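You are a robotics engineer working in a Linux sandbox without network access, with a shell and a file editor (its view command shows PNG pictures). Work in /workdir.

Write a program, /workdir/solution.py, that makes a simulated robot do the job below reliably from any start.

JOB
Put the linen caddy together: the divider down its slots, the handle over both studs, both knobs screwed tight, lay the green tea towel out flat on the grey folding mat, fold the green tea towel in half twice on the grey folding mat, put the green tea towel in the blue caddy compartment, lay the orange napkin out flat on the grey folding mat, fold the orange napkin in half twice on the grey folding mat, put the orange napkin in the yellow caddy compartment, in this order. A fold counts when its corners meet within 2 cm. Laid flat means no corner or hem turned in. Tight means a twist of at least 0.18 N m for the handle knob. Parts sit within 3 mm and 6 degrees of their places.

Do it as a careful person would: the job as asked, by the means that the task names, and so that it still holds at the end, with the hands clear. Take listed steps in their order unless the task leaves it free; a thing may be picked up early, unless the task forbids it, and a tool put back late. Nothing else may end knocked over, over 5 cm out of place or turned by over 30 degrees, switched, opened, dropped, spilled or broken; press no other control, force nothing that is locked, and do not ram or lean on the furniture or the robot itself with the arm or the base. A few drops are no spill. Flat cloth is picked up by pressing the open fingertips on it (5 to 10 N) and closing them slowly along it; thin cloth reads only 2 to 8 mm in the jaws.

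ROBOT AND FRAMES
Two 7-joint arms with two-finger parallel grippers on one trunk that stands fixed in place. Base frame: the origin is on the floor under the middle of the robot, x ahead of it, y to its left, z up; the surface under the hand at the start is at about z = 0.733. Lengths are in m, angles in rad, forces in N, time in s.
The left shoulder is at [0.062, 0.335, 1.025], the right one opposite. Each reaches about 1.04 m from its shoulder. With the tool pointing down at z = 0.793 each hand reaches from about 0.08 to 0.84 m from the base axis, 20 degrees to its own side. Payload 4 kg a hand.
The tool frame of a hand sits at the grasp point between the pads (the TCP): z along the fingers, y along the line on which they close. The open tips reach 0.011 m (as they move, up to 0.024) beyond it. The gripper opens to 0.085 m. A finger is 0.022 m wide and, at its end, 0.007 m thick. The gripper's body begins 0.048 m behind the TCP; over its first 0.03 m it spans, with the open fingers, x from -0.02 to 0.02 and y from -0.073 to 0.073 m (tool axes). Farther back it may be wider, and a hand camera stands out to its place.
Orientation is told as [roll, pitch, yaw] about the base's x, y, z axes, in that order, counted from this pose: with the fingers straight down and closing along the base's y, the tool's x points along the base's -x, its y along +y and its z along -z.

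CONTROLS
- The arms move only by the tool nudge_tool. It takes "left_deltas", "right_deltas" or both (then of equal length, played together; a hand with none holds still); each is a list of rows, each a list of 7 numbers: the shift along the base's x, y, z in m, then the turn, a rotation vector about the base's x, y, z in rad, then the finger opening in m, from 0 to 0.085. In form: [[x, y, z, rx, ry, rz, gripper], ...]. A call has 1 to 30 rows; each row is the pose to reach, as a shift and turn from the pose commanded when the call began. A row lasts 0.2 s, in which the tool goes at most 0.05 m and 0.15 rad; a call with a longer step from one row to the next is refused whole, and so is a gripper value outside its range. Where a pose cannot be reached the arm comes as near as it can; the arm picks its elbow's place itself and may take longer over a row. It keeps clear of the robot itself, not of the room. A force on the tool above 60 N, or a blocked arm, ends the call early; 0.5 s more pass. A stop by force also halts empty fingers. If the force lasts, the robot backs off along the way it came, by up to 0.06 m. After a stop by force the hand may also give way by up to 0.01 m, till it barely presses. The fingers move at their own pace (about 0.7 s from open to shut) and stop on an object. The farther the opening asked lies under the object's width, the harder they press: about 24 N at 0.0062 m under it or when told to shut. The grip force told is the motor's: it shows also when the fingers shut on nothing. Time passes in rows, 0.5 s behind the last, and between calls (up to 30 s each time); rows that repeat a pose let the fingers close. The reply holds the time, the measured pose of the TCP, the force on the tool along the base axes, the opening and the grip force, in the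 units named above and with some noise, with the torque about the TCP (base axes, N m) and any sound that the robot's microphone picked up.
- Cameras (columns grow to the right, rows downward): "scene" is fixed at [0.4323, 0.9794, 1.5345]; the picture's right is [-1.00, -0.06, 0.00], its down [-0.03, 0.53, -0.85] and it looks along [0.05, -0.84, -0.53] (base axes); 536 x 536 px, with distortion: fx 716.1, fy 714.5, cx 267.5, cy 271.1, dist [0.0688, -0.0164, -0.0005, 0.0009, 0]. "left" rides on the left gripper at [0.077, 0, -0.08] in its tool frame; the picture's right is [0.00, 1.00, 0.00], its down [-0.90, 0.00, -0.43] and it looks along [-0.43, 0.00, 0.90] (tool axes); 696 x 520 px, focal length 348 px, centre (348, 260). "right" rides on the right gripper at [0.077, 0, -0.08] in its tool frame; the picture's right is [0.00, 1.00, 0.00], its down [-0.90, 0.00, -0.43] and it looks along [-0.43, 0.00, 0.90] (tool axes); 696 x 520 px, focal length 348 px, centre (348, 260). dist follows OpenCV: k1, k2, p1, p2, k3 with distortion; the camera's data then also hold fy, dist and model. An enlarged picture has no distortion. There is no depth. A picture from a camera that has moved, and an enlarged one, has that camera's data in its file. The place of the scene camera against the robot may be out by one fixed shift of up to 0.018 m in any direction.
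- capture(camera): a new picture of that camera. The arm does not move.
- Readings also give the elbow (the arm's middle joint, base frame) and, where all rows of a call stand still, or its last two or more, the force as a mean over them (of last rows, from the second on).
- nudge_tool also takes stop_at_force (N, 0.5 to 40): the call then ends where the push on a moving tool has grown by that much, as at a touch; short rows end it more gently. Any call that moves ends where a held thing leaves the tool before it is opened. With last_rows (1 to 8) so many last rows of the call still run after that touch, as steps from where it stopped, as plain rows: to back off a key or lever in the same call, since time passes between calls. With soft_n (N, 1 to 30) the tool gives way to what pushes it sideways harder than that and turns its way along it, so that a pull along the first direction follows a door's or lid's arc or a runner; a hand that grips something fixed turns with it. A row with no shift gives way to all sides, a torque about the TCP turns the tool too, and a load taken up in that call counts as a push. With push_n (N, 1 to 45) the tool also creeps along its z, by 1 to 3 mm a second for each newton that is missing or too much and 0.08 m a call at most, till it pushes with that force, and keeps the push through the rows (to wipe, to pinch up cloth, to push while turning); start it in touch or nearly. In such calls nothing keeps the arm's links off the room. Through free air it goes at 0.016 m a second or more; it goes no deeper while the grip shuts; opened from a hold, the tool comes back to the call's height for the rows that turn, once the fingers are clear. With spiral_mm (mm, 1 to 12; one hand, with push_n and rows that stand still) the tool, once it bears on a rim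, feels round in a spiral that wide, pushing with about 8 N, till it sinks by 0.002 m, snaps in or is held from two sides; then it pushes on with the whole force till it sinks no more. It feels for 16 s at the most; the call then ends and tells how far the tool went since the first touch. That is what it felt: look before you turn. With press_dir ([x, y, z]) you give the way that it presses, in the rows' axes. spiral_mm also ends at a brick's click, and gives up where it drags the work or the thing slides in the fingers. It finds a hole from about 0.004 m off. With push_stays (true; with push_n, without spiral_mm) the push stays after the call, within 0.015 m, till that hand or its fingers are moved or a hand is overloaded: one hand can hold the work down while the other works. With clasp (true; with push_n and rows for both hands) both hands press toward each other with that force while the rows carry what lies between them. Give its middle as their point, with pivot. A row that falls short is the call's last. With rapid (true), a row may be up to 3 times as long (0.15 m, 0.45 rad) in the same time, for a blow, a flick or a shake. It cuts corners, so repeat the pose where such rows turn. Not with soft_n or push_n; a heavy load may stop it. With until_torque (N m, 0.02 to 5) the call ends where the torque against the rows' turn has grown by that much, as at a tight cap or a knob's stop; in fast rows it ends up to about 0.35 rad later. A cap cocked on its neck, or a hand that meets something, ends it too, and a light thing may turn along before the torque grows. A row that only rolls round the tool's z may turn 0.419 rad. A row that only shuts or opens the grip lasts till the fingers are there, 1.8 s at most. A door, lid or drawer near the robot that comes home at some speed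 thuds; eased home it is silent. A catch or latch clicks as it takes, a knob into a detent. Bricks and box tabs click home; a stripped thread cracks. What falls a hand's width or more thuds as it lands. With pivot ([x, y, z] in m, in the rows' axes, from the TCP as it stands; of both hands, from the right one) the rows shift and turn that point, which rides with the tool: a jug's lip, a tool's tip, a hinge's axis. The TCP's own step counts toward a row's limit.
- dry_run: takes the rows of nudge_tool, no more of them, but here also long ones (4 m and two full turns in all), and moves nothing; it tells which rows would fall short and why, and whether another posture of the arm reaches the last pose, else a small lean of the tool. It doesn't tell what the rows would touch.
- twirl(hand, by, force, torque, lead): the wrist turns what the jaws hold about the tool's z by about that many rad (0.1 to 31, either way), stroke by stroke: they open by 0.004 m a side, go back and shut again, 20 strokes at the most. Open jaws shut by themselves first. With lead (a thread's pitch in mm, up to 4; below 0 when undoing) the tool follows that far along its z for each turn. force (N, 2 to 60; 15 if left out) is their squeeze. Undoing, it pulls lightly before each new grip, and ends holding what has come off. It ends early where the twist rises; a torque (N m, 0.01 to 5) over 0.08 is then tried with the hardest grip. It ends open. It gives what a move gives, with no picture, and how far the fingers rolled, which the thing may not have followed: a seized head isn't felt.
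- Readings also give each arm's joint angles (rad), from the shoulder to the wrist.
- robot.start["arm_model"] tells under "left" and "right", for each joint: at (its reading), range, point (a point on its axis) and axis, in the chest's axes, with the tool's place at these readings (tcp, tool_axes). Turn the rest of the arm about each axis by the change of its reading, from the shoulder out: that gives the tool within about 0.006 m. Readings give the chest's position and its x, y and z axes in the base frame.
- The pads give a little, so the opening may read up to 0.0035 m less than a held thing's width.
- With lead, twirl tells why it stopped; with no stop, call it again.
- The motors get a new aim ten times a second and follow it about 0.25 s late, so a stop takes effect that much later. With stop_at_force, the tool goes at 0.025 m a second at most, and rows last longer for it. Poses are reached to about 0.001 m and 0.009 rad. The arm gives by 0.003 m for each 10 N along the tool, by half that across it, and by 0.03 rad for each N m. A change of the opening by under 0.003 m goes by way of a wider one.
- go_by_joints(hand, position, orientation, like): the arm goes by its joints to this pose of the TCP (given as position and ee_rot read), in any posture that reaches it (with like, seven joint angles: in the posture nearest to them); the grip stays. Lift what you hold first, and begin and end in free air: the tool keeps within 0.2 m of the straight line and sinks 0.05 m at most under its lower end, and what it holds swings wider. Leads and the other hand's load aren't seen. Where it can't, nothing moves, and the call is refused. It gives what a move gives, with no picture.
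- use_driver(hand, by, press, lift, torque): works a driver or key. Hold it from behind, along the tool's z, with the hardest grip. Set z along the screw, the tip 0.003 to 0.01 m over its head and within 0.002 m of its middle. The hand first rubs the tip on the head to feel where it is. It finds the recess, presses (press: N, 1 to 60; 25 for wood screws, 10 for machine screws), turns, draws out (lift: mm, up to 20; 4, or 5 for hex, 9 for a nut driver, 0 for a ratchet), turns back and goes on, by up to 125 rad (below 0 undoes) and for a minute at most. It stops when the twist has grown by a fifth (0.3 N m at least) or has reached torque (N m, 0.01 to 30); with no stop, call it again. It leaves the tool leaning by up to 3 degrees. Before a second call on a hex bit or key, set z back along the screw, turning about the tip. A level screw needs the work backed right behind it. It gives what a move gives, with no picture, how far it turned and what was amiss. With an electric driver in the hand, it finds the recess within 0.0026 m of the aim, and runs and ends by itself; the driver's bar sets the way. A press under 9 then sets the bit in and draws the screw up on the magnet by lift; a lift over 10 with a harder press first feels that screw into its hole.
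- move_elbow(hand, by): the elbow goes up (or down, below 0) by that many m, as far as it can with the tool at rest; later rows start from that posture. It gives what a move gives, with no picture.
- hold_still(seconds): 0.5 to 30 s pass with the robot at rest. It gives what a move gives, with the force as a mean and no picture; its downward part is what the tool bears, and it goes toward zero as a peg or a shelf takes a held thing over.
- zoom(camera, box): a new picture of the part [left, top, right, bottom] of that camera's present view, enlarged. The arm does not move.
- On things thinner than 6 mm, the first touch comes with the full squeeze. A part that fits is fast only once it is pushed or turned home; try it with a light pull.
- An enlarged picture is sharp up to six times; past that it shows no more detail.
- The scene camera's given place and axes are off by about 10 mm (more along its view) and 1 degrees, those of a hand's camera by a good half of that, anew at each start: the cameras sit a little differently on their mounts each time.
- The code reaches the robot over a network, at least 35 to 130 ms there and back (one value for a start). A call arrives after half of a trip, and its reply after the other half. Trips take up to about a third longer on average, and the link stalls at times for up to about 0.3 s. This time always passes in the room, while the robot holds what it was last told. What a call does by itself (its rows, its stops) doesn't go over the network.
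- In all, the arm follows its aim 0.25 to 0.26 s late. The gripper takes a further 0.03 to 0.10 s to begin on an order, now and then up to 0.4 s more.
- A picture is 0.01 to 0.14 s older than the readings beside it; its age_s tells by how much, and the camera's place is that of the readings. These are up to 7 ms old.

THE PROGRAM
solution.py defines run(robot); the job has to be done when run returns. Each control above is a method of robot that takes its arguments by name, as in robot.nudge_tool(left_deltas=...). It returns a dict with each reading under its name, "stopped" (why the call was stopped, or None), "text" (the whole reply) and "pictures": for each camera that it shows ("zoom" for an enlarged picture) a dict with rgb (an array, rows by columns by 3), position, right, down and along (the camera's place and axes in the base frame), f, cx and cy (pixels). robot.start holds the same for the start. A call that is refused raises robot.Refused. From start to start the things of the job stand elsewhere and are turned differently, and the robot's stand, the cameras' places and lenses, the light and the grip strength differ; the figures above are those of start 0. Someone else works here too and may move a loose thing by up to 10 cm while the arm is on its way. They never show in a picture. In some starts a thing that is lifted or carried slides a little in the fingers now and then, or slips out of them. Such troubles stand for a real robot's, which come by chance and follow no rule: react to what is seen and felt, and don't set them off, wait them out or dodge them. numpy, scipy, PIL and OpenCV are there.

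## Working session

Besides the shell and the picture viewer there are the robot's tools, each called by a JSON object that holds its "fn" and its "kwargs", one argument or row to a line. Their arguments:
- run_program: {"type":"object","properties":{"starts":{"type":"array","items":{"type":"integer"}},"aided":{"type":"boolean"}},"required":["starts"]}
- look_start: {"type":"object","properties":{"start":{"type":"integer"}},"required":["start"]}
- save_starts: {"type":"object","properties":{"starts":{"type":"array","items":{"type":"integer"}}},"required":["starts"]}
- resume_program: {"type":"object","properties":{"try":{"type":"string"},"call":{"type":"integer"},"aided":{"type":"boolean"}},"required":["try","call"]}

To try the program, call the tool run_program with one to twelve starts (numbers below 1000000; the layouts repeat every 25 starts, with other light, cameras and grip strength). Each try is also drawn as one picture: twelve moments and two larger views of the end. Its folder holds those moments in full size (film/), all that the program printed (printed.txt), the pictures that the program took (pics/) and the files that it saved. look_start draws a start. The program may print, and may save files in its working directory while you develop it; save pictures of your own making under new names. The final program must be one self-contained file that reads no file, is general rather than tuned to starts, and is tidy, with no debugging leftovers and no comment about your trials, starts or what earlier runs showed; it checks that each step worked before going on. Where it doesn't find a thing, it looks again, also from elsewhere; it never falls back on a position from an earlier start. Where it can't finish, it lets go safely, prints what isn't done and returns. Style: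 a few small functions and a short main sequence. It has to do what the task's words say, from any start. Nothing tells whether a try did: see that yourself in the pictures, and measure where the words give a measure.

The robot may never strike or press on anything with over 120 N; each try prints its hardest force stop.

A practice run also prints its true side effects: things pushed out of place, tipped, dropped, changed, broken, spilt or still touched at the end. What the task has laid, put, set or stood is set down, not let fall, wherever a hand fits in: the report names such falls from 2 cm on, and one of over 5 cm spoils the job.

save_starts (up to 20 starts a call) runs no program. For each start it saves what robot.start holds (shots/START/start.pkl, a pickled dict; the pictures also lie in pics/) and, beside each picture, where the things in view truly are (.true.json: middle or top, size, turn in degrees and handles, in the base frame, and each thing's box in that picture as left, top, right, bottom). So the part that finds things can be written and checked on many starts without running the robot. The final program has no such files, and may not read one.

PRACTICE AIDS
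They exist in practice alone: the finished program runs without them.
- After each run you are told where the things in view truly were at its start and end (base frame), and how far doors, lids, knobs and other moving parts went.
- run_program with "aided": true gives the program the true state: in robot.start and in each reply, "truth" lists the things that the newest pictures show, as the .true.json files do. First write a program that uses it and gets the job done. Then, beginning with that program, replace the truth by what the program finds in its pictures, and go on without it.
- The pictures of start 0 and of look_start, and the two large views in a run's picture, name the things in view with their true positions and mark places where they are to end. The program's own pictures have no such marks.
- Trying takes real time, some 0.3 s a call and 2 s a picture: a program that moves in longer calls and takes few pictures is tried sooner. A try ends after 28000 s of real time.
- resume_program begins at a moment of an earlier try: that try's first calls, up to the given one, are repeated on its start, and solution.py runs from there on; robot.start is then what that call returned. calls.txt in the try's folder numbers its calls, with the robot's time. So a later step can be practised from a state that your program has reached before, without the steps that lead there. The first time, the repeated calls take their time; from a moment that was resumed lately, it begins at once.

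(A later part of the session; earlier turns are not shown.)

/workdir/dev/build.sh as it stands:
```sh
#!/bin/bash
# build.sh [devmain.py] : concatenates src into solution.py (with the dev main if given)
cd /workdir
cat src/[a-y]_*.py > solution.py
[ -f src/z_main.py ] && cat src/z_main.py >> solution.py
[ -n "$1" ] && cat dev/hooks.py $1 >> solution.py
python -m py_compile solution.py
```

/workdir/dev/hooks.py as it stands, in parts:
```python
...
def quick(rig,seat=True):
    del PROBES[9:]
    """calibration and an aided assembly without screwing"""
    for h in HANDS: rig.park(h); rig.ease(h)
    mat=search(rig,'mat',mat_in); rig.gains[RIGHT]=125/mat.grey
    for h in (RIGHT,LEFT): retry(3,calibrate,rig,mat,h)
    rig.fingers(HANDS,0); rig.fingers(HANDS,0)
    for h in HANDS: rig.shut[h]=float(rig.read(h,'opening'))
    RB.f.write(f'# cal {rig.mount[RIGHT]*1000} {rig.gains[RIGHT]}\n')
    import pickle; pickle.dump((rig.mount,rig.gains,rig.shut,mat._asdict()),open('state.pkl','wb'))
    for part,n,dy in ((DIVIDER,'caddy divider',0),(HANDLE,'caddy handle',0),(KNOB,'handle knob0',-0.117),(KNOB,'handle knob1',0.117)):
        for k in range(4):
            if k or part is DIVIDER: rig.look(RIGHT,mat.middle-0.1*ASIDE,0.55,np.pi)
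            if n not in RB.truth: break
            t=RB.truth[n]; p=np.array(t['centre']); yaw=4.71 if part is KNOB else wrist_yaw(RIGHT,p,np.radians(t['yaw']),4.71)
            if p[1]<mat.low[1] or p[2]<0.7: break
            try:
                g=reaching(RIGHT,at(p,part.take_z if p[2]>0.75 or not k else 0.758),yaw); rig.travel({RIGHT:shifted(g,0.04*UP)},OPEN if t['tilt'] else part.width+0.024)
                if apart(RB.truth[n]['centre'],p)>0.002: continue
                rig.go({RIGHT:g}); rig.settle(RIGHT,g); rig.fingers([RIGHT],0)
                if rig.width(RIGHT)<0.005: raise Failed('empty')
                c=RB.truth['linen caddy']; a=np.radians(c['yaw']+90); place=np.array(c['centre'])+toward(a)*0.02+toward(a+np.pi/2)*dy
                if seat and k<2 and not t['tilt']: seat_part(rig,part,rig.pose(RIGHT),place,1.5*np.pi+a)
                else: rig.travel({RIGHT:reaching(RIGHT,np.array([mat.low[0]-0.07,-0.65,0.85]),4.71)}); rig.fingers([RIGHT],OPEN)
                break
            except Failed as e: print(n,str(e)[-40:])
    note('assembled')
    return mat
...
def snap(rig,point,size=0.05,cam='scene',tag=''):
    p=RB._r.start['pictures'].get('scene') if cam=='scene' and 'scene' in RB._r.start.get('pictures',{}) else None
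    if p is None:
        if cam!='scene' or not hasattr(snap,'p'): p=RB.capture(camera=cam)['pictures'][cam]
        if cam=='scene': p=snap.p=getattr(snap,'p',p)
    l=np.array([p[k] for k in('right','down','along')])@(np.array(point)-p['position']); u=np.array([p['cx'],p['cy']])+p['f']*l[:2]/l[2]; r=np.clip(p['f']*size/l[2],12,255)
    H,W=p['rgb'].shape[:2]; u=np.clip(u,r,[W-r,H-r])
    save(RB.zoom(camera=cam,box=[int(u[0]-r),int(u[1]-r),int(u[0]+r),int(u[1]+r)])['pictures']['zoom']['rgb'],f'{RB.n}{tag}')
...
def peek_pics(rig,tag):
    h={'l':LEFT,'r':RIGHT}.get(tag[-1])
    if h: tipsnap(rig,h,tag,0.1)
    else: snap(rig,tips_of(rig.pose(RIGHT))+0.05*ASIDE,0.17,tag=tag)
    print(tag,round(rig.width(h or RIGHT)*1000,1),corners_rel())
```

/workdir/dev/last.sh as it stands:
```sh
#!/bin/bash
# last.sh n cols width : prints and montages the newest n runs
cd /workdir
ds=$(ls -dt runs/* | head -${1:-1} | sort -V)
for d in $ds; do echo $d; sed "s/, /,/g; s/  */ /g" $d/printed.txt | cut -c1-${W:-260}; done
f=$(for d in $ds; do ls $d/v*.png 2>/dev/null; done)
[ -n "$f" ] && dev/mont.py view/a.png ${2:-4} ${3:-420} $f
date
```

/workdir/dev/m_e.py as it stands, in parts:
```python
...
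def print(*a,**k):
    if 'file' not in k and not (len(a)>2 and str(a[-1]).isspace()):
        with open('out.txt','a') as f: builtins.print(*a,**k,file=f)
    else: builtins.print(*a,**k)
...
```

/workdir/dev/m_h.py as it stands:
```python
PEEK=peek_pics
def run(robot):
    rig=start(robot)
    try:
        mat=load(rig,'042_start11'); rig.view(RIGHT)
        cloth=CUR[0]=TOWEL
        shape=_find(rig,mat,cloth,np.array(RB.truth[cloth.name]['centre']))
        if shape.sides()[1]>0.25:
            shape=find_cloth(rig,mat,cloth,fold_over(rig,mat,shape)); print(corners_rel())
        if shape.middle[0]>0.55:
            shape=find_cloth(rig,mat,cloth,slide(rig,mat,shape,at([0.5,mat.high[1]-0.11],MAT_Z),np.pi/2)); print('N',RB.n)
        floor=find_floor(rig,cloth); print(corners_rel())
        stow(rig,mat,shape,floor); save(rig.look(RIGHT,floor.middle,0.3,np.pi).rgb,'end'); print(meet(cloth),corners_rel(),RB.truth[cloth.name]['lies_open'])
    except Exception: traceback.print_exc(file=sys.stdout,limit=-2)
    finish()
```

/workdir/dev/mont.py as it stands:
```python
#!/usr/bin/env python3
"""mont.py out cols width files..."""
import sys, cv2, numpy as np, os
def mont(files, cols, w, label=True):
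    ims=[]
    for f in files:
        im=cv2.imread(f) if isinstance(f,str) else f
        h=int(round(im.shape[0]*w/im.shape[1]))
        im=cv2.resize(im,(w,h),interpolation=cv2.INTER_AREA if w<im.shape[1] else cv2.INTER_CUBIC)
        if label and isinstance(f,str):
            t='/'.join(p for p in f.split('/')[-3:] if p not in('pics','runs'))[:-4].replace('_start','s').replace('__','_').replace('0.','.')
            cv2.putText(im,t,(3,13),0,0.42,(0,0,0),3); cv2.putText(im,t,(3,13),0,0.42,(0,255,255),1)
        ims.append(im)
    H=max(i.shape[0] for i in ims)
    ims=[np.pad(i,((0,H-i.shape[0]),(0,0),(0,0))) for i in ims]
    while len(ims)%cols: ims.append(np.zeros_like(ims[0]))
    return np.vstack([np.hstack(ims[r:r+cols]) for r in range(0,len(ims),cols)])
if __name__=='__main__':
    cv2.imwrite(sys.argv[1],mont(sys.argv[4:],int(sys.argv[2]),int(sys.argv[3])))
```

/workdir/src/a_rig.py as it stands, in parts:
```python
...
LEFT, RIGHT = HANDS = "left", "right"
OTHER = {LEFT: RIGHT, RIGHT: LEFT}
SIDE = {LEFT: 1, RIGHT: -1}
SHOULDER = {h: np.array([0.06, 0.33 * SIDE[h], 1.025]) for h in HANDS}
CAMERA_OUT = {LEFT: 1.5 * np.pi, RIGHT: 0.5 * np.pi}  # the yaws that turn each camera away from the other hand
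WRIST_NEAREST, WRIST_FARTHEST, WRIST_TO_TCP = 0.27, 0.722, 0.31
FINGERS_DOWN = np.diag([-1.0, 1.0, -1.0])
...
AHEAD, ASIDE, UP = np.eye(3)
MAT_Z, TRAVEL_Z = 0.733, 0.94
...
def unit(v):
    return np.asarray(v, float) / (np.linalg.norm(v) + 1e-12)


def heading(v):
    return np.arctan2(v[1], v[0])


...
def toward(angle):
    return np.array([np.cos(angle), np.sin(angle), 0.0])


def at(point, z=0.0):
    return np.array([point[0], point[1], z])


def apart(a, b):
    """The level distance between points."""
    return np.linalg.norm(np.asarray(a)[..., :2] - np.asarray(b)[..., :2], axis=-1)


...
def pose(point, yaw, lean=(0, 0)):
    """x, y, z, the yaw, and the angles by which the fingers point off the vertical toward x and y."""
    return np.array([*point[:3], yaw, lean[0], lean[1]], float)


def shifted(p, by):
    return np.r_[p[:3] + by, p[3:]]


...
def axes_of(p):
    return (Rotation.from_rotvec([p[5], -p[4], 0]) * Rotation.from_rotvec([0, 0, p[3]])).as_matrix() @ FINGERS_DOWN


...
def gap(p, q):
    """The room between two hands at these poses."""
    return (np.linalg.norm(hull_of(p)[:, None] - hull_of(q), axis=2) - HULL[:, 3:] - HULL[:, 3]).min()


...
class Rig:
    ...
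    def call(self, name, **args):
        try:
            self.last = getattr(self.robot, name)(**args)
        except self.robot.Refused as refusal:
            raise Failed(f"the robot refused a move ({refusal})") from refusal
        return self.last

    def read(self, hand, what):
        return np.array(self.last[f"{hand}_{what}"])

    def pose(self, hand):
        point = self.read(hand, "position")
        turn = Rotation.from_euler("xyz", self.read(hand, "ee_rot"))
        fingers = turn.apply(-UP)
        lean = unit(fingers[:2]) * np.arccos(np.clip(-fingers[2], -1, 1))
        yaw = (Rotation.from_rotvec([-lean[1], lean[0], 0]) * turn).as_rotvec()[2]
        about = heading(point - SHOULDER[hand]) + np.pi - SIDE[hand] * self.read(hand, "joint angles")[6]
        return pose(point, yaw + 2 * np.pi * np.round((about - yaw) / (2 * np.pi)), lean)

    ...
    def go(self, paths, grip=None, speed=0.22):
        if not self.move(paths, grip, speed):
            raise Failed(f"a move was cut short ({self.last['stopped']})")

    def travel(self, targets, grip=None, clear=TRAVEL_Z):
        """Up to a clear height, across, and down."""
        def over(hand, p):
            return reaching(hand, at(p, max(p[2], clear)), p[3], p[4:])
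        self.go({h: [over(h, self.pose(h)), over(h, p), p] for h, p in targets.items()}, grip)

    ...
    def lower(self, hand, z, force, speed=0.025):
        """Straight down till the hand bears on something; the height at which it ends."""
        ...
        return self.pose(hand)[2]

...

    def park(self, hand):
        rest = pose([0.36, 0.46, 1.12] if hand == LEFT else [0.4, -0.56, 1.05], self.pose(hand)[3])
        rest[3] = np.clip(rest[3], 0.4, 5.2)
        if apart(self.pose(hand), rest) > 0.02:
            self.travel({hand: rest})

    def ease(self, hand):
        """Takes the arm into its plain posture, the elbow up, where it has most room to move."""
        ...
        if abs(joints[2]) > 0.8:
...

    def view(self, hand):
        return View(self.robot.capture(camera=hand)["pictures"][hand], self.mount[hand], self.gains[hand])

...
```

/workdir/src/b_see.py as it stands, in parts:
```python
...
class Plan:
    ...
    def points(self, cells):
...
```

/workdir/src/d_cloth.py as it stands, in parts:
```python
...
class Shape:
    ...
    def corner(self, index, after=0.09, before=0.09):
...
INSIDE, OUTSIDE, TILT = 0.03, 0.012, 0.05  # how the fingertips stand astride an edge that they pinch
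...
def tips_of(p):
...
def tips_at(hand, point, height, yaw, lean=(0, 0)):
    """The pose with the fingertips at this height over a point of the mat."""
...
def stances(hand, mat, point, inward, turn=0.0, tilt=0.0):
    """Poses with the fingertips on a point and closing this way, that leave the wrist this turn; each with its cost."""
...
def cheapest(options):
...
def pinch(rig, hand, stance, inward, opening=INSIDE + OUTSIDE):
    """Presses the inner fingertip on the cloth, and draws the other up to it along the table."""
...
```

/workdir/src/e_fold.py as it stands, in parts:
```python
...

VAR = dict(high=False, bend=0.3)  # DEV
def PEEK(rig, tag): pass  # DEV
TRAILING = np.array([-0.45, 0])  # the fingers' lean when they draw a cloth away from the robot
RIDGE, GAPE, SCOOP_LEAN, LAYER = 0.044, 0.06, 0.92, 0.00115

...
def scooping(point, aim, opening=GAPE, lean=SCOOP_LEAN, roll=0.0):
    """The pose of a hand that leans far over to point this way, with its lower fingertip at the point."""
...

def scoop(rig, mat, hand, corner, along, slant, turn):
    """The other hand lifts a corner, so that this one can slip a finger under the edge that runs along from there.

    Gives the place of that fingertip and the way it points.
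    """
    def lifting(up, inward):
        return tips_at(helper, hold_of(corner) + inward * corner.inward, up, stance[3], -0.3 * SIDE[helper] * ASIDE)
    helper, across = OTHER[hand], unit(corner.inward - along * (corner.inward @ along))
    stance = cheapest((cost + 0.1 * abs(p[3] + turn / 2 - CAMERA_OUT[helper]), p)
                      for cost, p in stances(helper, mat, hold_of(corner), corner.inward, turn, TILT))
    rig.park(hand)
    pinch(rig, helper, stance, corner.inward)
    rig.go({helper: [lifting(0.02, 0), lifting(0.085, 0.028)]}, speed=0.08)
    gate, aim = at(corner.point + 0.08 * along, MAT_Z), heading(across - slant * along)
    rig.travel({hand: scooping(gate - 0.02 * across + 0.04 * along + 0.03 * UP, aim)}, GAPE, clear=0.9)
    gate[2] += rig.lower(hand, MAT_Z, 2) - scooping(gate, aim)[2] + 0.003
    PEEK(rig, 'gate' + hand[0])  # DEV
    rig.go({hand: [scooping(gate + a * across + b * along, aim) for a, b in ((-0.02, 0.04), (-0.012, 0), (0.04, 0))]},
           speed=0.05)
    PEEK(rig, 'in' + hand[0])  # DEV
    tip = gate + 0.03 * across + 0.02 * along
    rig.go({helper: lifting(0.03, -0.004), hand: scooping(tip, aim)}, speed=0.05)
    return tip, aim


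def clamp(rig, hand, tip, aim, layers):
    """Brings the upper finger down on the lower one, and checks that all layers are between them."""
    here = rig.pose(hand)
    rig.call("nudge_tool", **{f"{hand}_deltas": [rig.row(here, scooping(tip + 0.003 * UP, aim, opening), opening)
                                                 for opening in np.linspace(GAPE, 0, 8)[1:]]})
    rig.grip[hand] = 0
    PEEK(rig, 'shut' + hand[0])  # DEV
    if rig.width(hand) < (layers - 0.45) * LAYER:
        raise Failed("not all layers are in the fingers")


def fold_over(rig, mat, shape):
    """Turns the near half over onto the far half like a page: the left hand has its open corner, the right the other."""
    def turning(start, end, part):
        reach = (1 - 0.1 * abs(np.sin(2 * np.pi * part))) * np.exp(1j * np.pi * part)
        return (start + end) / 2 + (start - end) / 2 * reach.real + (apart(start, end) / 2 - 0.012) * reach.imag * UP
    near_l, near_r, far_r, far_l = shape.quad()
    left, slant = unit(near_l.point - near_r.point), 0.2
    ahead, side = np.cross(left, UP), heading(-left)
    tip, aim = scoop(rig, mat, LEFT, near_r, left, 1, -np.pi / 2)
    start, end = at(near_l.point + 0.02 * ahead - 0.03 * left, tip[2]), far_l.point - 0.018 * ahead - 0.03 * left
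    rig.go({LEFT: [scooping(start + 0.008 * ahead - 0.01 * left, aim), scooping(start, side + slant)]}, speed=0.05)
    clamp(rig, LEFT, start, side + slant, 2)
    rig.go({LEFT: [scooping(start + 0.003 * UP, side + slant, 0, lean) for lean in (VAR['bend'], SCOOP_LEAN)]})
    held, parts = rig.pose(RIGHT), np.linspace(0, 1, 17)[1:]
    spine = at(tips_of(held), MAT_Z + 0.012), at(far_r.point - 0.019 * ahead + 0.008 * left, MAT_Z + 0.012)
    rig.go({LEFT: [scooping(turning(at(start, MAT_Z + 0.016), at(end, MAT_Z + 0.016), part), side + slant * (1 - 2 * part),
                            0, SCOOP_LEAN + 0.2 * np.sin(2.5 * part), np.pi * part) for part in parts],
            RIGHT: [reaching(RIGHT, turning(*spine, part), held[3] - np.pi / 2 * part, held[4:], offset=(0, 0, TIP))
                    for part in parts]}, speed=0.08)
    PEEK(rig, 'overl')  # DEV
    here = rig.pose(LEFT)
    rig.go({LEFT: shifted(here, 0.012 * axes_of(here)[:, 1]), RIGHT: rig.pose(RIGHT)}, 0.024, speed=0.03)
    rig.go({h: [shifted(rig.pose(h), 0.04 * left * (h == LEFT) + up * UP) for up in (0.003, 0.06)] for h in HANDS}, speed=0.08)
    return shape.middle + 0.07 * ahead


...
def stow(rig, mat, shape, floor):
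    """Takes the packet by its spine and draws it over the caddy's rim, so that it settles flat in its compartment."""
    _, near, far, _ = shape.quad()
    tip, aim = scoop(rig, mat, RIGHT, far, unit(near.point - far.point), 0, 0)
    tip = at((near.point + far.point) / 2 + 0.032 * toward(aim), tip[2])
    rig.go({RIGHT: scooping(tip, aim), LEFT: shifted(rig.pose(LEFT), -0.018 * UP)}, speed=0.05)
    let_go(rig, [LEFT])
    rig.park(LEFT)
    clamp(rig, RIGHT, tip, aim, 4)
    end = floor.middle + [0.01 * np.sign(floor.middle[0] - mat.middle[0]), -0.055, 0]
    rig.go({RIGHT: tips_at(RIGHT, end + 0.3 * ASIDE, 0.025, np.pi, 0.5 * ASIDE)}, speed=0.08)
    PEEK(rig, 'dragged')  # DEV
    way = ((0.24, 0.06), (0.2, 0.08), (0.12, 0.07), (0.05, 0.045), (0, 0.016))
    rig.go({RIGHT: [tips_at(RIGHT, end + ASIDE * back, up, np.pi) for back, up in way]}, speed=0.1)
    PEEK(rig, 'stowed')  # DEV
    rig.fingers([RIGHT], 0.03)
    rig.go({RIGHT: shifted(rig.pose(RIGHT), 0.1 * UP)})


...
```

{"fn": "resume_program", "kwargs": {
  "try": "088_start11",
  "call": 257,
  "aided": true
}}

```text
start 11: the program ran to its end; ended at 573 s after 21 calls; force stops 0; side effects: green towel is still touched; picture: runs/090_start11/film.png
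truly, at the start (base frame, m): caddy divider middle [0.327, -0.205, 0.761], turned 87.0 degrees; caddy handle middle [0.584, -0.222, 0.741], turned 6.0 degrees; handle knob middle [0.362, -0.456, 0.744], turned 138.0 degrees; handle knob middle [0.505, -0.376, 0.744], turned 36.0 degrees; green tea towel middle [0.294, 0.027, 0.747], its own corners [[0.287, 0.116, 0.731], [0.251, 0.057, 0.733], [0.389, -0.057, 0.734], [0.313, 0.005, 0.781]], 26% lying open; grey folding mat top [0.5, -0.285, 0.733], turned -90.0 degrees; blue caddy compartment top [0.378, -0.645, 0.736], turned -90.0 degrees; orange napkin middle [0.58, 0.085, 0.746], its own corners [[0.623, 0.095, 0.732], [0.668, 0.046, 0.734], [0.582, -0.029, 0.731], [0.518, 0.2, 0.732]], 31% lying open; yellow caddy compartment top [0.621, -0.645, 0.736], turned -90.0 degrees; linen caddy middle [0.49, -0.645, 0.805], turned -90.0 degrees; fountain tower middle [0.44, 0.278, 0.797], turned -90.0 degrees; fountain auger middle [0.535, 0.297, 0.819], turned -90.0 degrees; small tier middle [0.325, 0.293, 0.743], turned -90.0 degrees
truly, at the end (base frame, m): caddy divider middle [0.51, -0.646, 0.764], turned 90.0 degrees; caddy handle middle [0.51, -0.645, 0.858], turned 90.0 degrees; handle knob middle [0.51, -0.762, 0.883], turned 138.0 degrees; handle knob middle [0.51, -0.528, 0.883], turned 36.0 degrees; green tea towel middle [0.511, -0.181, 0.738], its own corners [[0.658, -0.082, 0.734], [0.39, -0.076, 0.734], [0.392, -0.09, 0.781], [0.66, -0.095, 0.736]], 48% lying open; grey folding mat top [0.5, -0.285, 0.733], turned -90.0 degrees; blue caddy compartment top [0.378, -0.644, 0.736], turned -90.0 degrees; orange napkin middle [0.58, 0.084, 0.745], its own corners [[0.625, 0.094, 0.731], [0.668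, 0.046, 0.732], [0.583, -0.028, 0.731], [0.517, 0.2, 0.732]], 31% lying open; yellow caddy compartment top [0.621, -0.645, 0.736], turned -90.0 degrees; fountain tower middle [0.44, 0.278, 0.797], turned -90.0 degrees; small tier middle [0.325, 0.293, 0.743], turned -90.0 degrees; linen caddy middle [0.49, -0.644, 0.805], turned -90.0 degrees; peg stand middle [0.535, 0.297, 0.741], turned -90.0 degrees; fountain auger middle [0.535, 0.297, 0.819], turned -90.0 degrees
```

```bash
cd /workdir; W=200 dev/last.sh 1 4 380
```

```text
runs/090_start11
r2.7 gatel 59.5 [[-296,-4,0],[-291,-6,3],[2,-13,2]]
inl 59.5 [[-289,-43,0],[-286,-29,17],[3,-13,2]]
shutl 0.0 [[-268,6,0],[-266,-8,47],[2,-13,2]]
Traceback (most recent call last):
 File "solution.py",line 1022,in fold_over
 clamp(rig,LEFT,start,side + slant,2)
 ~~~~~^^^^^^^^^^^^^^^^^^^^^^^^^^^^^^^^^^^
 File "solution.py",line 1008,in clamp
 raise Failed("not all layers are in the fingers")
<run_path>.Failed: not all layers are in the fingers
52 s 
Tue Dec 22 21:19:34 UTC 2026
```

View /workdir/view/a.png

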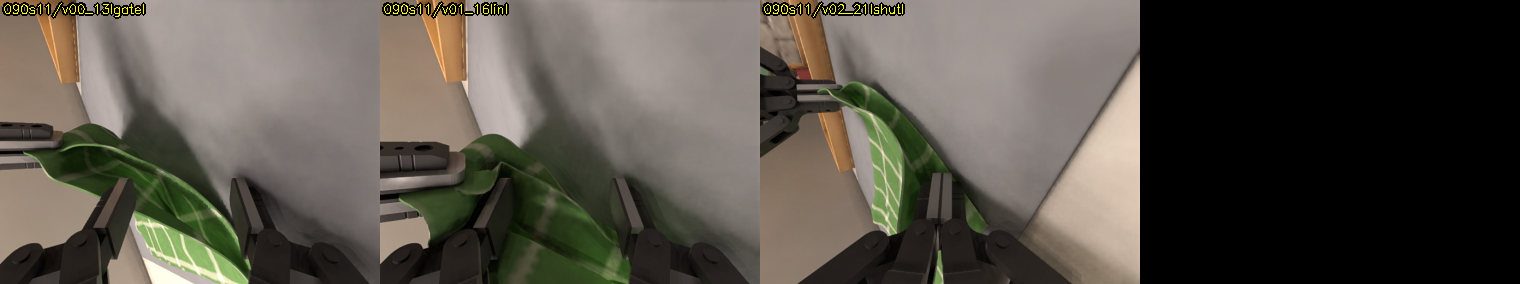

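```bash
cd /workdir; python - <<'E'
s=open('src/e_fold.py').read()
a=s.index("def scoop("); b=s.index("def clamp(")
s=s[:a]+'''def scoop(rig, mat, hand, corner, along, slant):
    """The other hand lifts a corner, so that this one can slip a finger under the edge that runs along from there.

    Gives the place of that fingertip and the way it points.
    """
    def lifting(up, inward):
        return tips_at(helper, hold + inward * corner.inward, up, stance[3], -0.3 * SIDE[helper] * ASIDE)
    helper, across = OTHER[hand], unit(corner.inward - along * (corner.inward @ along))
    hold = corner.point + 0.028 * across + 0.008 * along
    stance = cheapest((cost + 0.1 * abs(p[3] - CAMERA_OUT[helper]), p) for cost, p in stances(helper, mat, hold, across, 0, TILT))
    rig.park(hand)
    pinch(rig, helper, stance, across)
    rig.go({helper: [lifting(0.02, 0), lifting(0.085, 0.028)]}, speed=0.08)
    gate, aim = at(corner.point + VAR['gate'] * along, MAT_Z), heading(across) - slant
    rig.travel({hand: scooping(gate - 0.02 * across + 0.04 * along + 0.03 * UP, aim)}, GAPE, clear=0.9)
    gate[2] += rig.lower(hand, MAT_Z, 2) - scooping(gate, aim)[2] + 0.003
    PEEK(rig, 'gate' + hand[0]); print(gate)  # DEV
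    rig.go({hand: [scooping(gate + a * across + b * along + 0.005 * slant * UP, aim, roll=0.7 * slant)
                   for a, b in ((-0.02, 0.04), (-0.012, 0), (0.045, 0))]}, speed=0.05)
    PEEK(rig, 'in' + hand[0])  # DEV
    tip = gate + 0.04 * across + 0.04 * along
    rig.go({helper: lifting(0.05, 0.005), hand: scooping(tip, aim)}, speed=0.05)
    PEEK(rig, 'on' + hand[0])  # DEV
    return tip, aim


'''+s[b:]
s=s.replace("VAR = dict(high=False, bend=0.3)","VAR = dict(high=False, bend=0.3, gate=0.06)").replace("0.06, 0.92,","0.06, 1.05,")
s=s.replace("near_r, left, 1, -np.pi / 2)","near_r, left, 0.75)").replace("far.point), 0, 0)","far.point), 0)")
s=s.replace("""    rig.go({LEFT: [scooping(start + 0.008 * ahead - 0.01 * left, aim), scooping(start, side + slant)]}, speed=0.05)
""","""    rig.go({LEFT: scooping(start + 0.01 * ahead - 0.015 * left, aim), RIGHT: shifted(rig.pose(RIGHT), -0.02 * UP - 0.006 * left)}, speed=0.05)
    PEEK(rig, 'slidl')  # DEV
    rig.go({LEFT: scooping(start, side + slant)})
""")
s=s.replace("far_r.point - 0.019 * ahead + 0.008 * left","far_r.point - 0.026 * ahead + 0.002 * left").replace("held[3] - np.pi / 2 * part","held[3]")
open('src/e_fold.py','w').write(s)
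s=open('dev/hooks.py').read()
s=s.replace("""    else: snap(rig,tips_of(rig.pose(RIGHT))+0.05*ASIDE,0.17,tag=tag)""","""    snap(rig,at(tips_of(rig.pose(h or RIGHT)),0.76)+0.05*ASIDE*(h is None),0.11 if h else 0.17,tag=tag)""")
open('dev/hooks.py','w').write(s)
E
dev/build.sh dev/m_h.py
```

```text
(no output)
```

{"fn": "resume_program", "kwargs": {
  "try": "088_start11",
  "call": 257,
  "aided": true
}}

```text
start 11: the program ran to its end; ended at 580 s after 30 calls; force stops 0; side effects: green towel is still touched; picture: runs/091_start11/film.png
truly, at the start (base frame, m): caddy divider middle [0.327, -0.205, 0.761], turned 87.0 degrees; caddy handle middle [0.584, -0.222, 0.741], turned 6.0 degrees; handle knob middle [0.362, -0.456, 0.744], turned 138.0 degrees; handle knob middle [0.505, -0.376, 0.744], turned 36.0 degrees; green tea towel middle [0.294, 0.027, 0.747], its own corners [[0.287, 0.116, 0.731], [0.251, 0.057, 0.733], [0.389, -0.057, 0.734], [0.313, 0.005, 0.781]], 26% lying open; grey folding mat top [0.5, -0.285, 0.733], turned -90.0 degrees; blue caddy compartment top [0.378, -0.645, 0.736], turned -90.0 degrees; orange napkin middle [0.58, 0.085, 0.746], its own corners [[0.623, 0.095, 0.732], [0.668, 0.046, 0.734], [0.582, -0.029, 0.731], [0.518, 0.2, 0.732]], 31% lying open; yellow caddy compartment top [0.621, -0.645, 0.736], turned -90.0 degrees; linen caddy middle [0.49, -0.645, 0.805], turned -90.0 degrees; fountain tower middle [0.44, 0.278, 0.797], turned -90.0 degrees; fountain auger middle [0.535, 0.297, 0.819], turned -90.0 degrees; small tier middle [0.325, 0.293, 0.743], turned -90.0 degrees
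truly, at the end (base frame, m): caddy divider middle [0.51, -0.646, 0.764], turned 90.0 degrees; caddy handle middle [0.51, -0.645, 0.858], turned 90.0 degrees; handle knob middle [0.51, -0.762, 0.883], turned 138.0 degrees; handle knob middle [0.51, -0.528, 0.883], turned 36.0 degrees; green tea towel middle [0.512, -0.188, 0.741], its own corners [[0.656, -0.086, 0.734], [0.389, -0.146, 0.734], [0.382, -0.107, 0.734], [0.658, -0.099, 0.736]], 44% lying open; grey folding mat top [0.5, -0.285, 0.733], turned -90.0 degrees; blue caddy compartment top [0.378, -0.644, 0.736], turned -90.0 degrees; orange napkin middle [0.58, 0.084, 0.745], its own corners [[0.625, 0.094, 0.731], [0.668, 0.046, 0.732], [0.583, -0.028, 0.731], [0.517, 0.2, 0.732]], 31% lying open; yellow caddy compartment top [0.621, -0.645, 0.736], turned -90.0 degrees; linen caddy middle [0.49, -0.644, 0.805], turned -90.0 degrees; fountain tower middle [0.44, 0.278, 0.797], turned -90.0 degrees; fountain auger middle [0.535, 0.297, 0.819], turned -90.0 degrees; peg stand middle [0.535, 0.297, 0.741], turned -90.0 degrees
```

```bash
cd /workdir; W=250 dev/last.sh 1 6 300
```

```text
runs/091_start11
r6.7 gatel 60.1 [[-295,-17,0],[-290,-31,4],[3,-13,2]]
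[ 0.3687 -0.2212 0.7409]
inl 60.6 [[-264,-76,0],[-259,-80,2],[2,-13,2]]
onl 59.9 [[-267,-60,0],[-257,-66,4],[2,-13,2]]
slidl 59.9 [[-267,-60,0],[-259,-15,15],[2,-13,2]]
[OOR 29 l oint 5,7 at its end (1 is at the shoulder); short by 0.002 m and 0.07 rad] Traceback (most recent call last):
 ~~~~~~~~~~~~^^
Refused: row 1 steps farther than a row can; nothing moved

The above exception was the direct cause of the following exception:

Traceback (most recent call last):
 File "solution.py",line 1176,in _c
 r=_call(self,name,**a)
 File "solution.py",line 136,in call
 raise Failed(f"the robot refused a move ({refusal})") from refusal
<run_path>.Failed: the robot refused a move (row 1 steps farther than a row can; nothing moved)
65 s 
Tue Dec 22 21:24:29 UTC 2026
```

View /workdir/view/a.png

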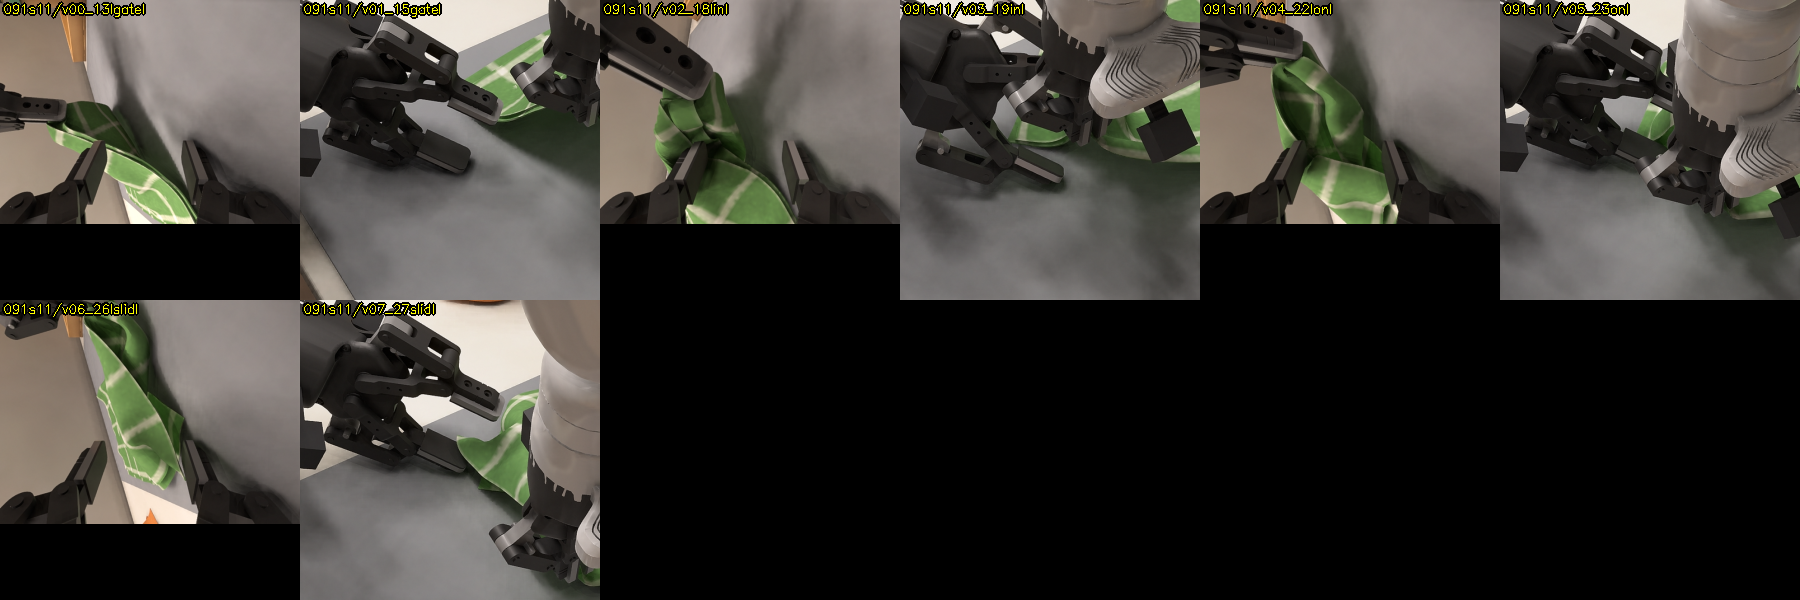

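```bash
cd /workdir; python - <<'E'
s=open('src/a_rig.py').read()
a=s.index("    def park("); b=s.index("    def view(")
s=s[:a]+'''    def swing(self, hand, p):
        """Goes by the joints, in free air, and ends in the plain posture: the elbow up and the wrist unwound."""
        way = heading(p[:3] - WRIST_TO_TCP * axes_of(p)[:, 2] - SHOULDER[hand])
        like = [-SIDE[hand] * way, 0.6, 0, 1.7, 0, 0.5, SIDE[hand] * (way + np.pi - p[3])]
        self.call("go_by_joints", hand=hand, position=p[:3].tolist(), like=[float(q) for q in like],
                  orientation=Rotation.from_matrix(axes_of(p) @ FINGERS_DOWN).as_euler("xyz").tolist())

    def park(self, hand):
        rest = pose([0.36, 0.46, 1.12] if hand == LEFT else [0.4, -0.56, 1.05], np.clip(self.pose(hand)[3], 0.8, 5.2))
        if apart(self.pose(hand), rest) > 0.02:
            self.travel({hand: rest})
        if np.any(np.abs(self.read(hand, "joint angles")[[2, 4]]) > [0.8, 1.6]):
            self.swing(hand, rest)

'''+s[b:]
open('src/a_rig.py','w').write(s)
s=open('src/e_fold.py').read()
a=s.index("    hold = corner.point"); b=s.index("def clamp(")
s=s[:a]+'''    hold = corner.point + 0.026 * across + 0.008 * along
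    gate, aim = at(corner.point + VAR['gate'] * along, MAT_Z), heading(across) - slant
    stance = cheapest((cost + 0.1 * abs(p[3] - CAMERA_OUT[helper]), p) for cost, p in stances(helper, mat, hold, across, 0, TILT))
    outside = gate - 0.03 * across + 0.07 * along
    rig.park(helper)
    rig.swing(hand, scooping(outside + 0.2 * UP, aim))
    rig.go({hand: scooping(outside + 0.03 * UP, aim)}, GAPE)
    floor = UP * (rig.lower(hand, MAT_Z, 2) - scooping(outside, aim)[2] + 0.003)
    rig.go({hand: scooping(outside + floor, aim)})
    pinch(rig, helper, stance, across)
    rig.go({helper: [lifting(0.02, 0), lifting(0.065, 0.018)]}, speed=0.08)
    PEEK(rig, 'gate' + hand[0]); print(floor, rig.read(hand, 'joint angles'))  # DEV
    rig.go({hand: [scooping(gate + floor + depth * across, aim) for depth in (-0.01, 0.055)]}, speed=0.05)
    PEEK(rig, 'in' + hand[0]); print(gap(*map(rig.pose, HANDS)))  # DEV
    tip = gate + floor + 0.045 * across + 0.025 * along
    rig.go({helper: lifting(0.04, 0), hand: scooping(tip, aim)}, speed=0.05)
    PEEK(rig, 'on' + hand[0])  # DEV
    return tip, aim


'''+s[b:]
s=s.replace("gate=0.06","gate=0.08").replace("0.06, 1.05,","0.08, 0.98,")
open('src/e_fold.py','w').write(s)
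s=open('dev/hooks.py').read()
s=s.replace("rig.park(h); rig.ease(h)","rig.park(h)")
open('dev/hooks.py','w').write(s)
E
dev/build.sh dev/m_h.py
```

```text
(no output)
```

{"fn": "resume_program", "kwargs": {
  "try": "088_start11",
  "call": 257,
  "aided": true
}}

```text
start 11: the program ran to its end; ended at 603 s after 44 calls; force stops 0; side effects: none; picture: runs/092_start11/film.png
truly, at the start (base frame, m): caddy divider middle [0.327, -0.205, 0.761], turned 87.0 degrees; caddy handle middle [0.584, -0.222, 0.741], turned 6.0 degrees; handle knob middle [0.362, -0.456, 0.744], turned 138.0 degrees; handle knob middle [0.505, -0.376, 0.744], turned 36.0 degrees; green tea towel middle [0.294, 0.027, 0.747], its own corners [[0.287, 0.116, 0.731], [0.251, 0.057, 0.733], [0.389, -0.057, 0.734], [0.313, 0.005, 0.781]], 26% lying open; grey folding mat top [0.5, -0.285, 0.733], turned -90.0 degrees; blue caddy compartment top [0.378, -0.645, 0.736], turned -90.0 degrees; orange napkin middle [0.58, 0.085, 0.746], its own corners [[0.623, 0.095, 0.732], [0.668, 0.046, 0.734], [0.582, -0.029, 0.731], [0.518, 0.2, 0.732]], 31% lying open; yellow caddy compartment top [0.621, -0.645, 0.736], turned -90.0 degrees; linen caddy middle [0.49, -0.645, 0.805], turned -90.0 degrees; fountain tower middle [0.44, 0.278, 0.797], turned -90.0 degrees; fountain auger middle [0.535, 0.297, 0.819], turned -90.0 degrees; small tier middle [0.325, 0.293, 0.743], turned -90.0 degrees
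truly, at the end (base frame, m): caddy divider middle [0.51, -0.646, 0.764], turned 90.0 degrees; caddy handle middle [0.51, -0.645, 0.858], turned 90.0 degrees; handle knob middle [0.51, -0.762, 0.883], turned 138.0 degrees; handle knob middle [0.51, -0.528, 0.883], turned 36.0 degrees; green tea towel middle [0.591, -0.181, 0.738], its own corners [[0.656, -0.083, 0.734], [0.657, -0.081, 0.747], [0.666, -0.082, 0.738], [0.658, -0.093, 0.736]], 26% lying open; grey folding mat top [0.5, -0.285, 0.733], turned -90.0 degrees; blue caddy compartment top [0.378, -0.644, 0.736], turned -90.0 degrees; orange napkin middle [0.58, 0.084, 0.745], its own corners [[0.625, 0.094, 0.731], [0.668, 0.046, 0.732], [0.583, -0.028, 0.731], [0.517, 0.2, 0.732]], 31% lying open; yellow caddy compartment top [0.621, -0.645, 0.736], turned -90.0 degrees; fountain base middle [0.44, 0.533, 0.772], turned -90.0 degrees; fountain tower middle [0.44, 0.278, 0.797], turned -90.0 degrees; fountain crown middle [0.3, 0.398, 0.742], turned -90.0 degrees; tier spacer middle [0.29, 0.492, 0.738], turned -90.0 degrees; linen caddy middle [0.49, -0.644, 0.805], turned -90.0 degrees; tier spacer middle [0.29, 0.572, 0.738], turned -90.0 degrees; leaflet middle [0.689, 0.533, 0.863], turned -90.0 degrees
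```

```bash
cd /workdir; W=250 dev/last.sh 1 6 300
```

```text
runs/092_start11
r5.9 gatel 80.1 [[-296,-8,0],[-293,-22,4],[2,-12,2]]
[0. 0. 0.0036] [ 1.487 0.972 0.278 2.314 -0.408 -0.979 1.265]
inl 80.3 [[-293,-24,0],[-285,-38,2],[2,-13,2]]
0.028842914251476122
onl 80.0 [[-292,-18,0],[-284,-30,2],[2,-13,2]]
slidl 80.0 [[-264,3,18],[-269,-18,18],[2,-13,2]]
shutl 3.1 [[-278,-7,20],[-291,-10,18],[2,-12,2]]
overl 3.1 [[0,-2,24],[8,-5,22],[2,-10,2]]
Traceback (most recent call last):
Refused: it found no way there; nothing moved

The above exception was the direct cause of the following exception:

Traceback (most recent call last):
 File "solution.py",line 1178,in _c
 r=_call(self,name,**a)
 File "solution.py",line 136,in call
 raise Failed(f"the robot refused a move ({refusal})") from refusal
<run_path>.Failed: the robot refused a move (it found no way there; nothing moved)
81 s 
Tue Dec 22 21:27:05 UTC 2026
```

View /workdir/view/a.png

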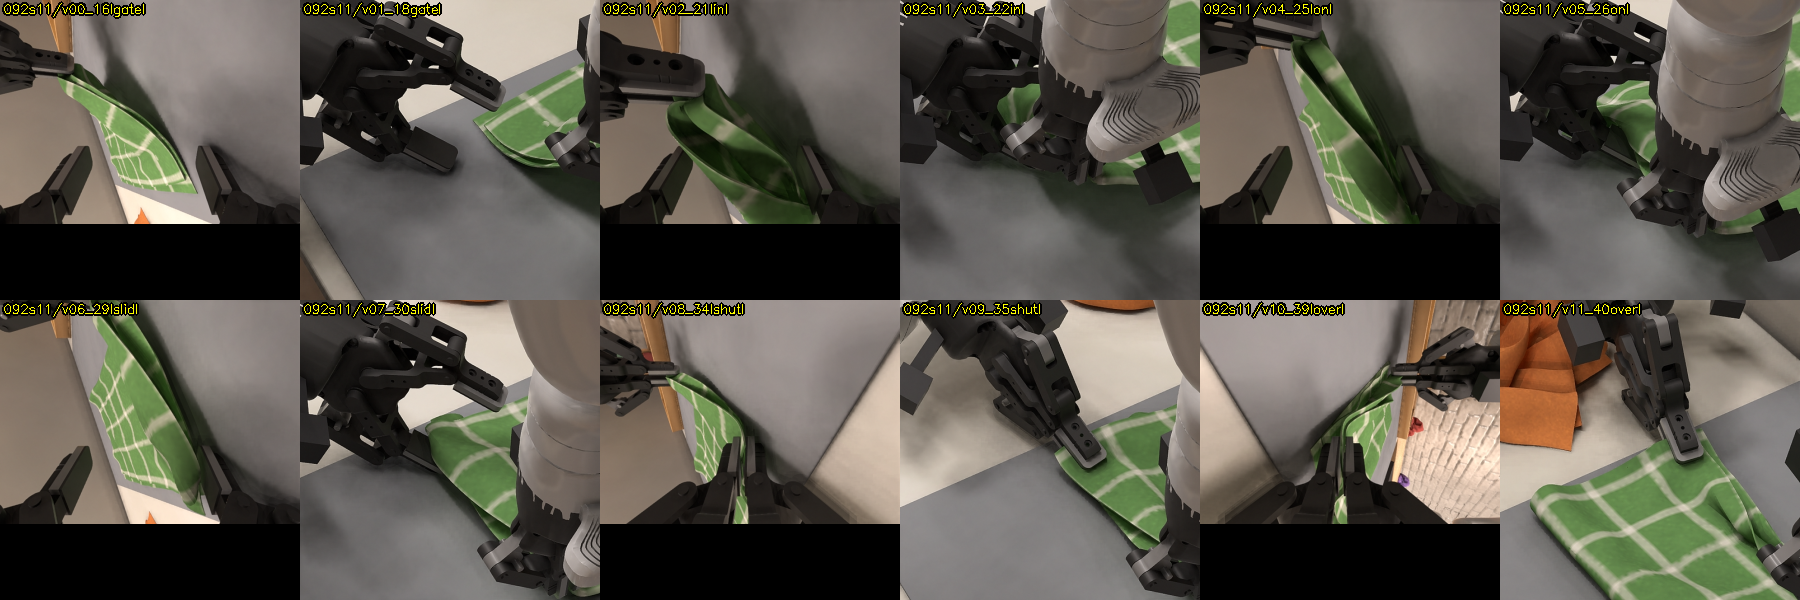

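```bash
cd /workdir; tail -8 runs/092_start11/log.txt | cut -c1-330; cat dev/util.py; tail -3 runs/092_start11/calls.txt | cut -c1-400
```

```text
37 t=593.1 (11.8s) nudge_tool {'left_deltas': 25,'right_deltas': 25} | L p[0.6457,-0.0852,0.7572] r[1.103,0.002,2.96] F[-0.3,-1.1,2.4] M[0.19,-0.04,-0.1] o0.0032 g3.6 q7=-2.47 | R p[0.6348,-0.2805,0.767] r[-0.003,-0.295,1.585] F[0.5,1.2,0.7] M[0.02,-0.05,-0.01] o0.006 g4.3 q7=-1.232
38 t=593.1 (0.9s) capture {'camera': 'left'}
39 t=593.1 (0.8s) zoom {'camera': 'left','box': [94,10,604,520]}
40 t=593.1 (0.9s) zoom {'camera': 'scene','box': [214,139,316,240]}
41 t=594.7 (2.8s) nudge_tool {'left_deltas': 3,'right_deltas': 3} | L p[0.6449,-0.0898,0.768] r[1.103,-0.009,2.96] F[-0.3,-0.4,-1.1] M[-0.02,0.01,0.02] o0.0241 g0.0 q7=-2.494 | R p[0.6345,-0.2807,0.7674] r[-0.003,-0.295,1.583] F[-0.2,-0.4,0.5] M[0.01,-0.03,-0.01] o0.0241 g0.0 q7=-1.232
42 t=596.8 (3.5s) nudge_tool {'left_deltas': 7,'right_deltas': 7} | L p[0.6422,-0.0494,0.8281] r[1.103,-0.009,2.958] F[0.3,0.2,0.2] M[0.02,0.03,0.01] o0.0241 g0.0 q7=-2.492 | R p[0.6334,-0.2818,0.8258] r[-0.005,-0.295,1.583] F[0.2,0.3,0.3] M[-0.03,-0.03,-0.04] o0.0241 g0.0 q7=-1.271
43 t=602.6 (2.3s) nudge_tool {'left_deltas': 17} | L p[0.3598,0.4563,1.1165] r[0.003,0.0,2.958] F[-0.4,1.0,-0.4] M[0.0,-0.02,-0.02] o0.0241 g0.0 q7=-2.414
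44 go_by_joints REFUSED it found no way there; nothing moved
import time, numpy as np
np.set_printoptions(precision=4, suppress=True, linewidth=200)
class Log:
    """wraps robot; logs each call compactly"""
    def __init__(self, robot, level=1):
        self._r=robot; self.start=robot.start; self.Refused=robot.Refused; self.n=0; self.level=level
        self.truth={}; self._upd(robot.start); self.f=open('log.txt','w'); self.t0=time.time(); self.t=0
    def _upd(self,r):
        k=0
        for t in r.get('truth') or []:
            n=t['name']
            if n=='handle knob': n+=str(k); k+=1
            self.truth[n]=t
    def __getattr__(self,name):
        fn=getattr(self._r,name)
        def f(**a):
            t=time.time()
            try: r=fn(**a)
            except self.Refused as e:
                self.n+=1; print(self.n,name,'REFUSED',e,file=self.f,flush=True); raise
            self.n+=1; self._upd(r); self.t=r.get('t',self.t)
            hs=[h for h in('left','right') if h+'_deltas' in a or a.get('hand')==h]
            o={k:(len(v) if 'deltas' in k else (np.round(v,3).tolist() if not isinstance(v,(str,bool)) else v)) for k,v in a.items()}
            s=f"{self.n} t={self.t} ({time.time()-t:.1f}s) {name} {o}"
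            for h in hs:
                if h+'_position' in r: s+=f" | {h[0].upper()} p{r[h+'_position']} r{r[h+'_ee_rot']} F{r[h+'_contact_force']} M{r[h+'_moment']} o{r[h+'_opening']} g{r[h+'_grasp_force']} q7={r[h+'_joint angles'][6]}"
            std=('stopped','text','t','truth','pictures','taken','chest position','chest axes')
            ex={k:v for k,v in r.items() if k not in std and not any(k==h+'_'+w for h in('left','right') for w in('position','ee_rot','contact_force','moment','opening','grasp_force','joint angles','elbow')) and 'joints allow' not in k}
            if r['stopped']: s+=f" STOP:{r['stopped']}"
            if ex and name!='zoom': s+=f" {ex}"
            print(s.replace(', ',','),file=self.f,flush=True)
            return r
        return f
    def note(self,*a):
        print(f'[{self.n} t={self.t}]',*a); print('#',*a,file=self.f,flush=True)
298 594.7 s nudge_tool
299 596.8 s nudge_tool
300 602.6 s nudge_tool
```

```bash
cd /workdir; python - <<'E'
s=open('src/a_rig.py').read()
a=s.index("    def park("); b=s.index("    def view(")
s=s[:a]+'''    def park(self, hand):
        """Takes the hand aside. A wrist that is bent back can only straighten while the fingers point outward."""
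        yaw, outward = np.clip(self.pose(hand)[3], 1.2, 5.2), toward(-0.75 * SIDE[hand])
        rest = pose([0.36, 0.46, 1.12] if hand == LEFT else [0.4, -0.56, 1.05], yaw)
        if self.read(hand, "joint angles")[5] < 0:
            self.travel({hand: pose(at(SHOULDER[hand] + 0.58 * outward, 0.98), yaw, outward)})
        elif apart(self.pose(hand), rest) > 0.02:
            self.travel({hand: rest})
        if apart(self.pose(hand), rest) > 0.02 or abs(self.read(hand, "joint angles")[2]) > 0.8:
            self.swing(hand, rest)

'''+s[b:]
s=s.replace('''SIDE[hand] * self.read(hand, "joint angles")[6]''','''SIDE[hand] * sum(self.read(hand, "joint angles")[4::2])''')
open('src/a_rig.py','w').write(s)
E
dev/build.sh dev/m_h.py
```

```text
(no output)
```

{"fn": "resume_program", "kwargs": {
  "try": "088_start11",
  "call": 257,
  "aided": true
}}

```text
start 11: the program ran to its end; ended at 692 s after 95 calls; force stops 0; side effects: none; picture: runs/093_start11/film.png
truly, at the start (base frame, m): caddy divider middle [0.327, -0.205, 0.761], turned 87.0 degrees; caddy handle middle [0.584, -0.222, 0.741], turned 6.0 degrees; handle knob middle [0.362, -0.456, 0.744], turned 138.0 degrees; handle knob middle [0.505, -0.376, 0.744], turned 36.0 degrees; green tea towel middle [0.294, 0.027, 0.747], its own corners [[0.287, 0.116, 0.731], [0.251, 0.057, 0.733], [0.389, -0.057, 0.734], [0.313, 0.005, 0.781]], 26% lying open; grey folding mat top [0.5, -0.285, 0.733], turned -90.0 degrees; blue caddy compartment top [0.378, -0.645, 0.736], turned -90.0 degrees; orange napkin middle [0.58, 0.085, 0.746], its own corners [[0.623, 0.095, 0.732], [0.668, 0.046, 0.734], [0.582, -0.029, 0.731], [0.518, 0.2, 0.732]], 31% lying open; yellow caddy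 compartment top [0.621, -0.645, 0.736], turned -90.0 degrees; linen caddy middle [0.49, -0.645, 0.805], turned -90.0 degrees; fountain tower middle [0.44, 0.278, 0.797], turned -90.0 degrees; fountain auger middle [0.535, 0.297, 0.819], turned -90.0 degrees; small tier middle [0.325, 0.293, 0.743], turned -90.0 degrees
truly, at the end (base frame, m): caddy divider middle [0.51, -0.646, 0.764], turned 90.0 degrees; caddy handle middle [0.51, -0.645, 0.858], turned 90.0 degrees; handle knob middle [0.51, -0.762, 0.883], turned 138.0 degrees; handle knob middle [0.51, -0.528, 0.883], turned 36.0 degrees; green tea towel middle [0.381, -0.664, 0.741], its own corners [[0.276, -0.612, 0.737], [0.29, -0.606, 0.751], [0.279, -0.595, 0.737], [0.284, -0.609, 0.739]], 26% lying open; grey folding mat top [0.5, -0.285, 0.733], turned -90.0 degrees; blue caddy compartment top [0.378, -0.644, 0.736], turned -90.0 degrees; orange napkin middle [0.58, 0.084, 0.745], its own corners [[0.625, 0.094, 0.731], [0.668, 0.046, 0.732], [0.583, -0.028, 0.731], [0.517, 0.2, 0.732]], 31% lying open; yellow caddy compartment top [0.621, -0.645, 0.736], turned -90.0 degrees; linen caddy middle [0.49, -0.644, 0.805], turned -90.0 degrees; fountain base middle [0.44, 0.533, 0.772], turned -90.0 degrees; fountain tower middle [0.44, 0.278, 0.797], turned -90.0 degrees; fountain crown middle [0.3, 0.398, 0.742], turned -90.0 degrees; tier spacer middle [0.29, 0.492, 0.738], turned -90.0 degrees; medium tier middle [0.425, 0.383, 0.743], turned -90.0 degrees; fountain auger middle [0.535, 0.297, 0.819], turned -90.0 degrees
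```

```bash
cd /workdir; W=250 dev/last.sh 1 7 260
```

```text
runs/093_start11
r6.9 gatel 80.0 [[-297,-7,0],[-292,-12,4],[2,-13,2]]
[0. 0. 0.0036] [ 1.487 0.979 0.281 2.316 -0.405 -0.993 1.255]
inl 80.2 [[-293,-23,0],[-289,-22,1],[3,-13,2]]
0.029013583323361222
onl 79.6 [[-291,-21,0],[-286,-22,3],[3,-14,2]]
slidl 80.2 [[-268,-3,16],[-280,-8,26],[3,-14,2]]
shutl 3.0 [[-270,-21,11],[-283,-14,20],[3,-13,2]]
overl 3.0 [[-4,-17,16],[3,-7,20],[-1,-9,1]]
|12@46 o26_m21 [[0,-15,14],[11,-3,2],[0,-10,2]]
|13@53 o26_m20 N 53
[[14,-2,14],[3,10,2],[9,-1,1]]
l3.5 gater 80.6 [[14,0,14],[3,12,2],[9,0,1]]
[0. 0. 0.0037] [-0.852 1.11 -0.586 1.868 -0.497 0.796 0.873]
inr 80.6 [[14,0,14],[3,12,2],[9,0,1]]
0.006404714529816023
onr 80.6 [[14,0,14],[3,11,2],[9,0,1]]
shutr 12.8 [[14,0,14],[3,12,2],[9,0,1]]
dragged 11.8 [[13,1,14],[3,13,1],[9,0,1]]
stowed 10.8 [[14,6,14],[3,17,1],[8,3,2]]
_m21 [[14,6,14],[3,17,0],[8,3,2]] 0.26
190 s 
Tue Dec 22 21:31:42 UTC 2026
```

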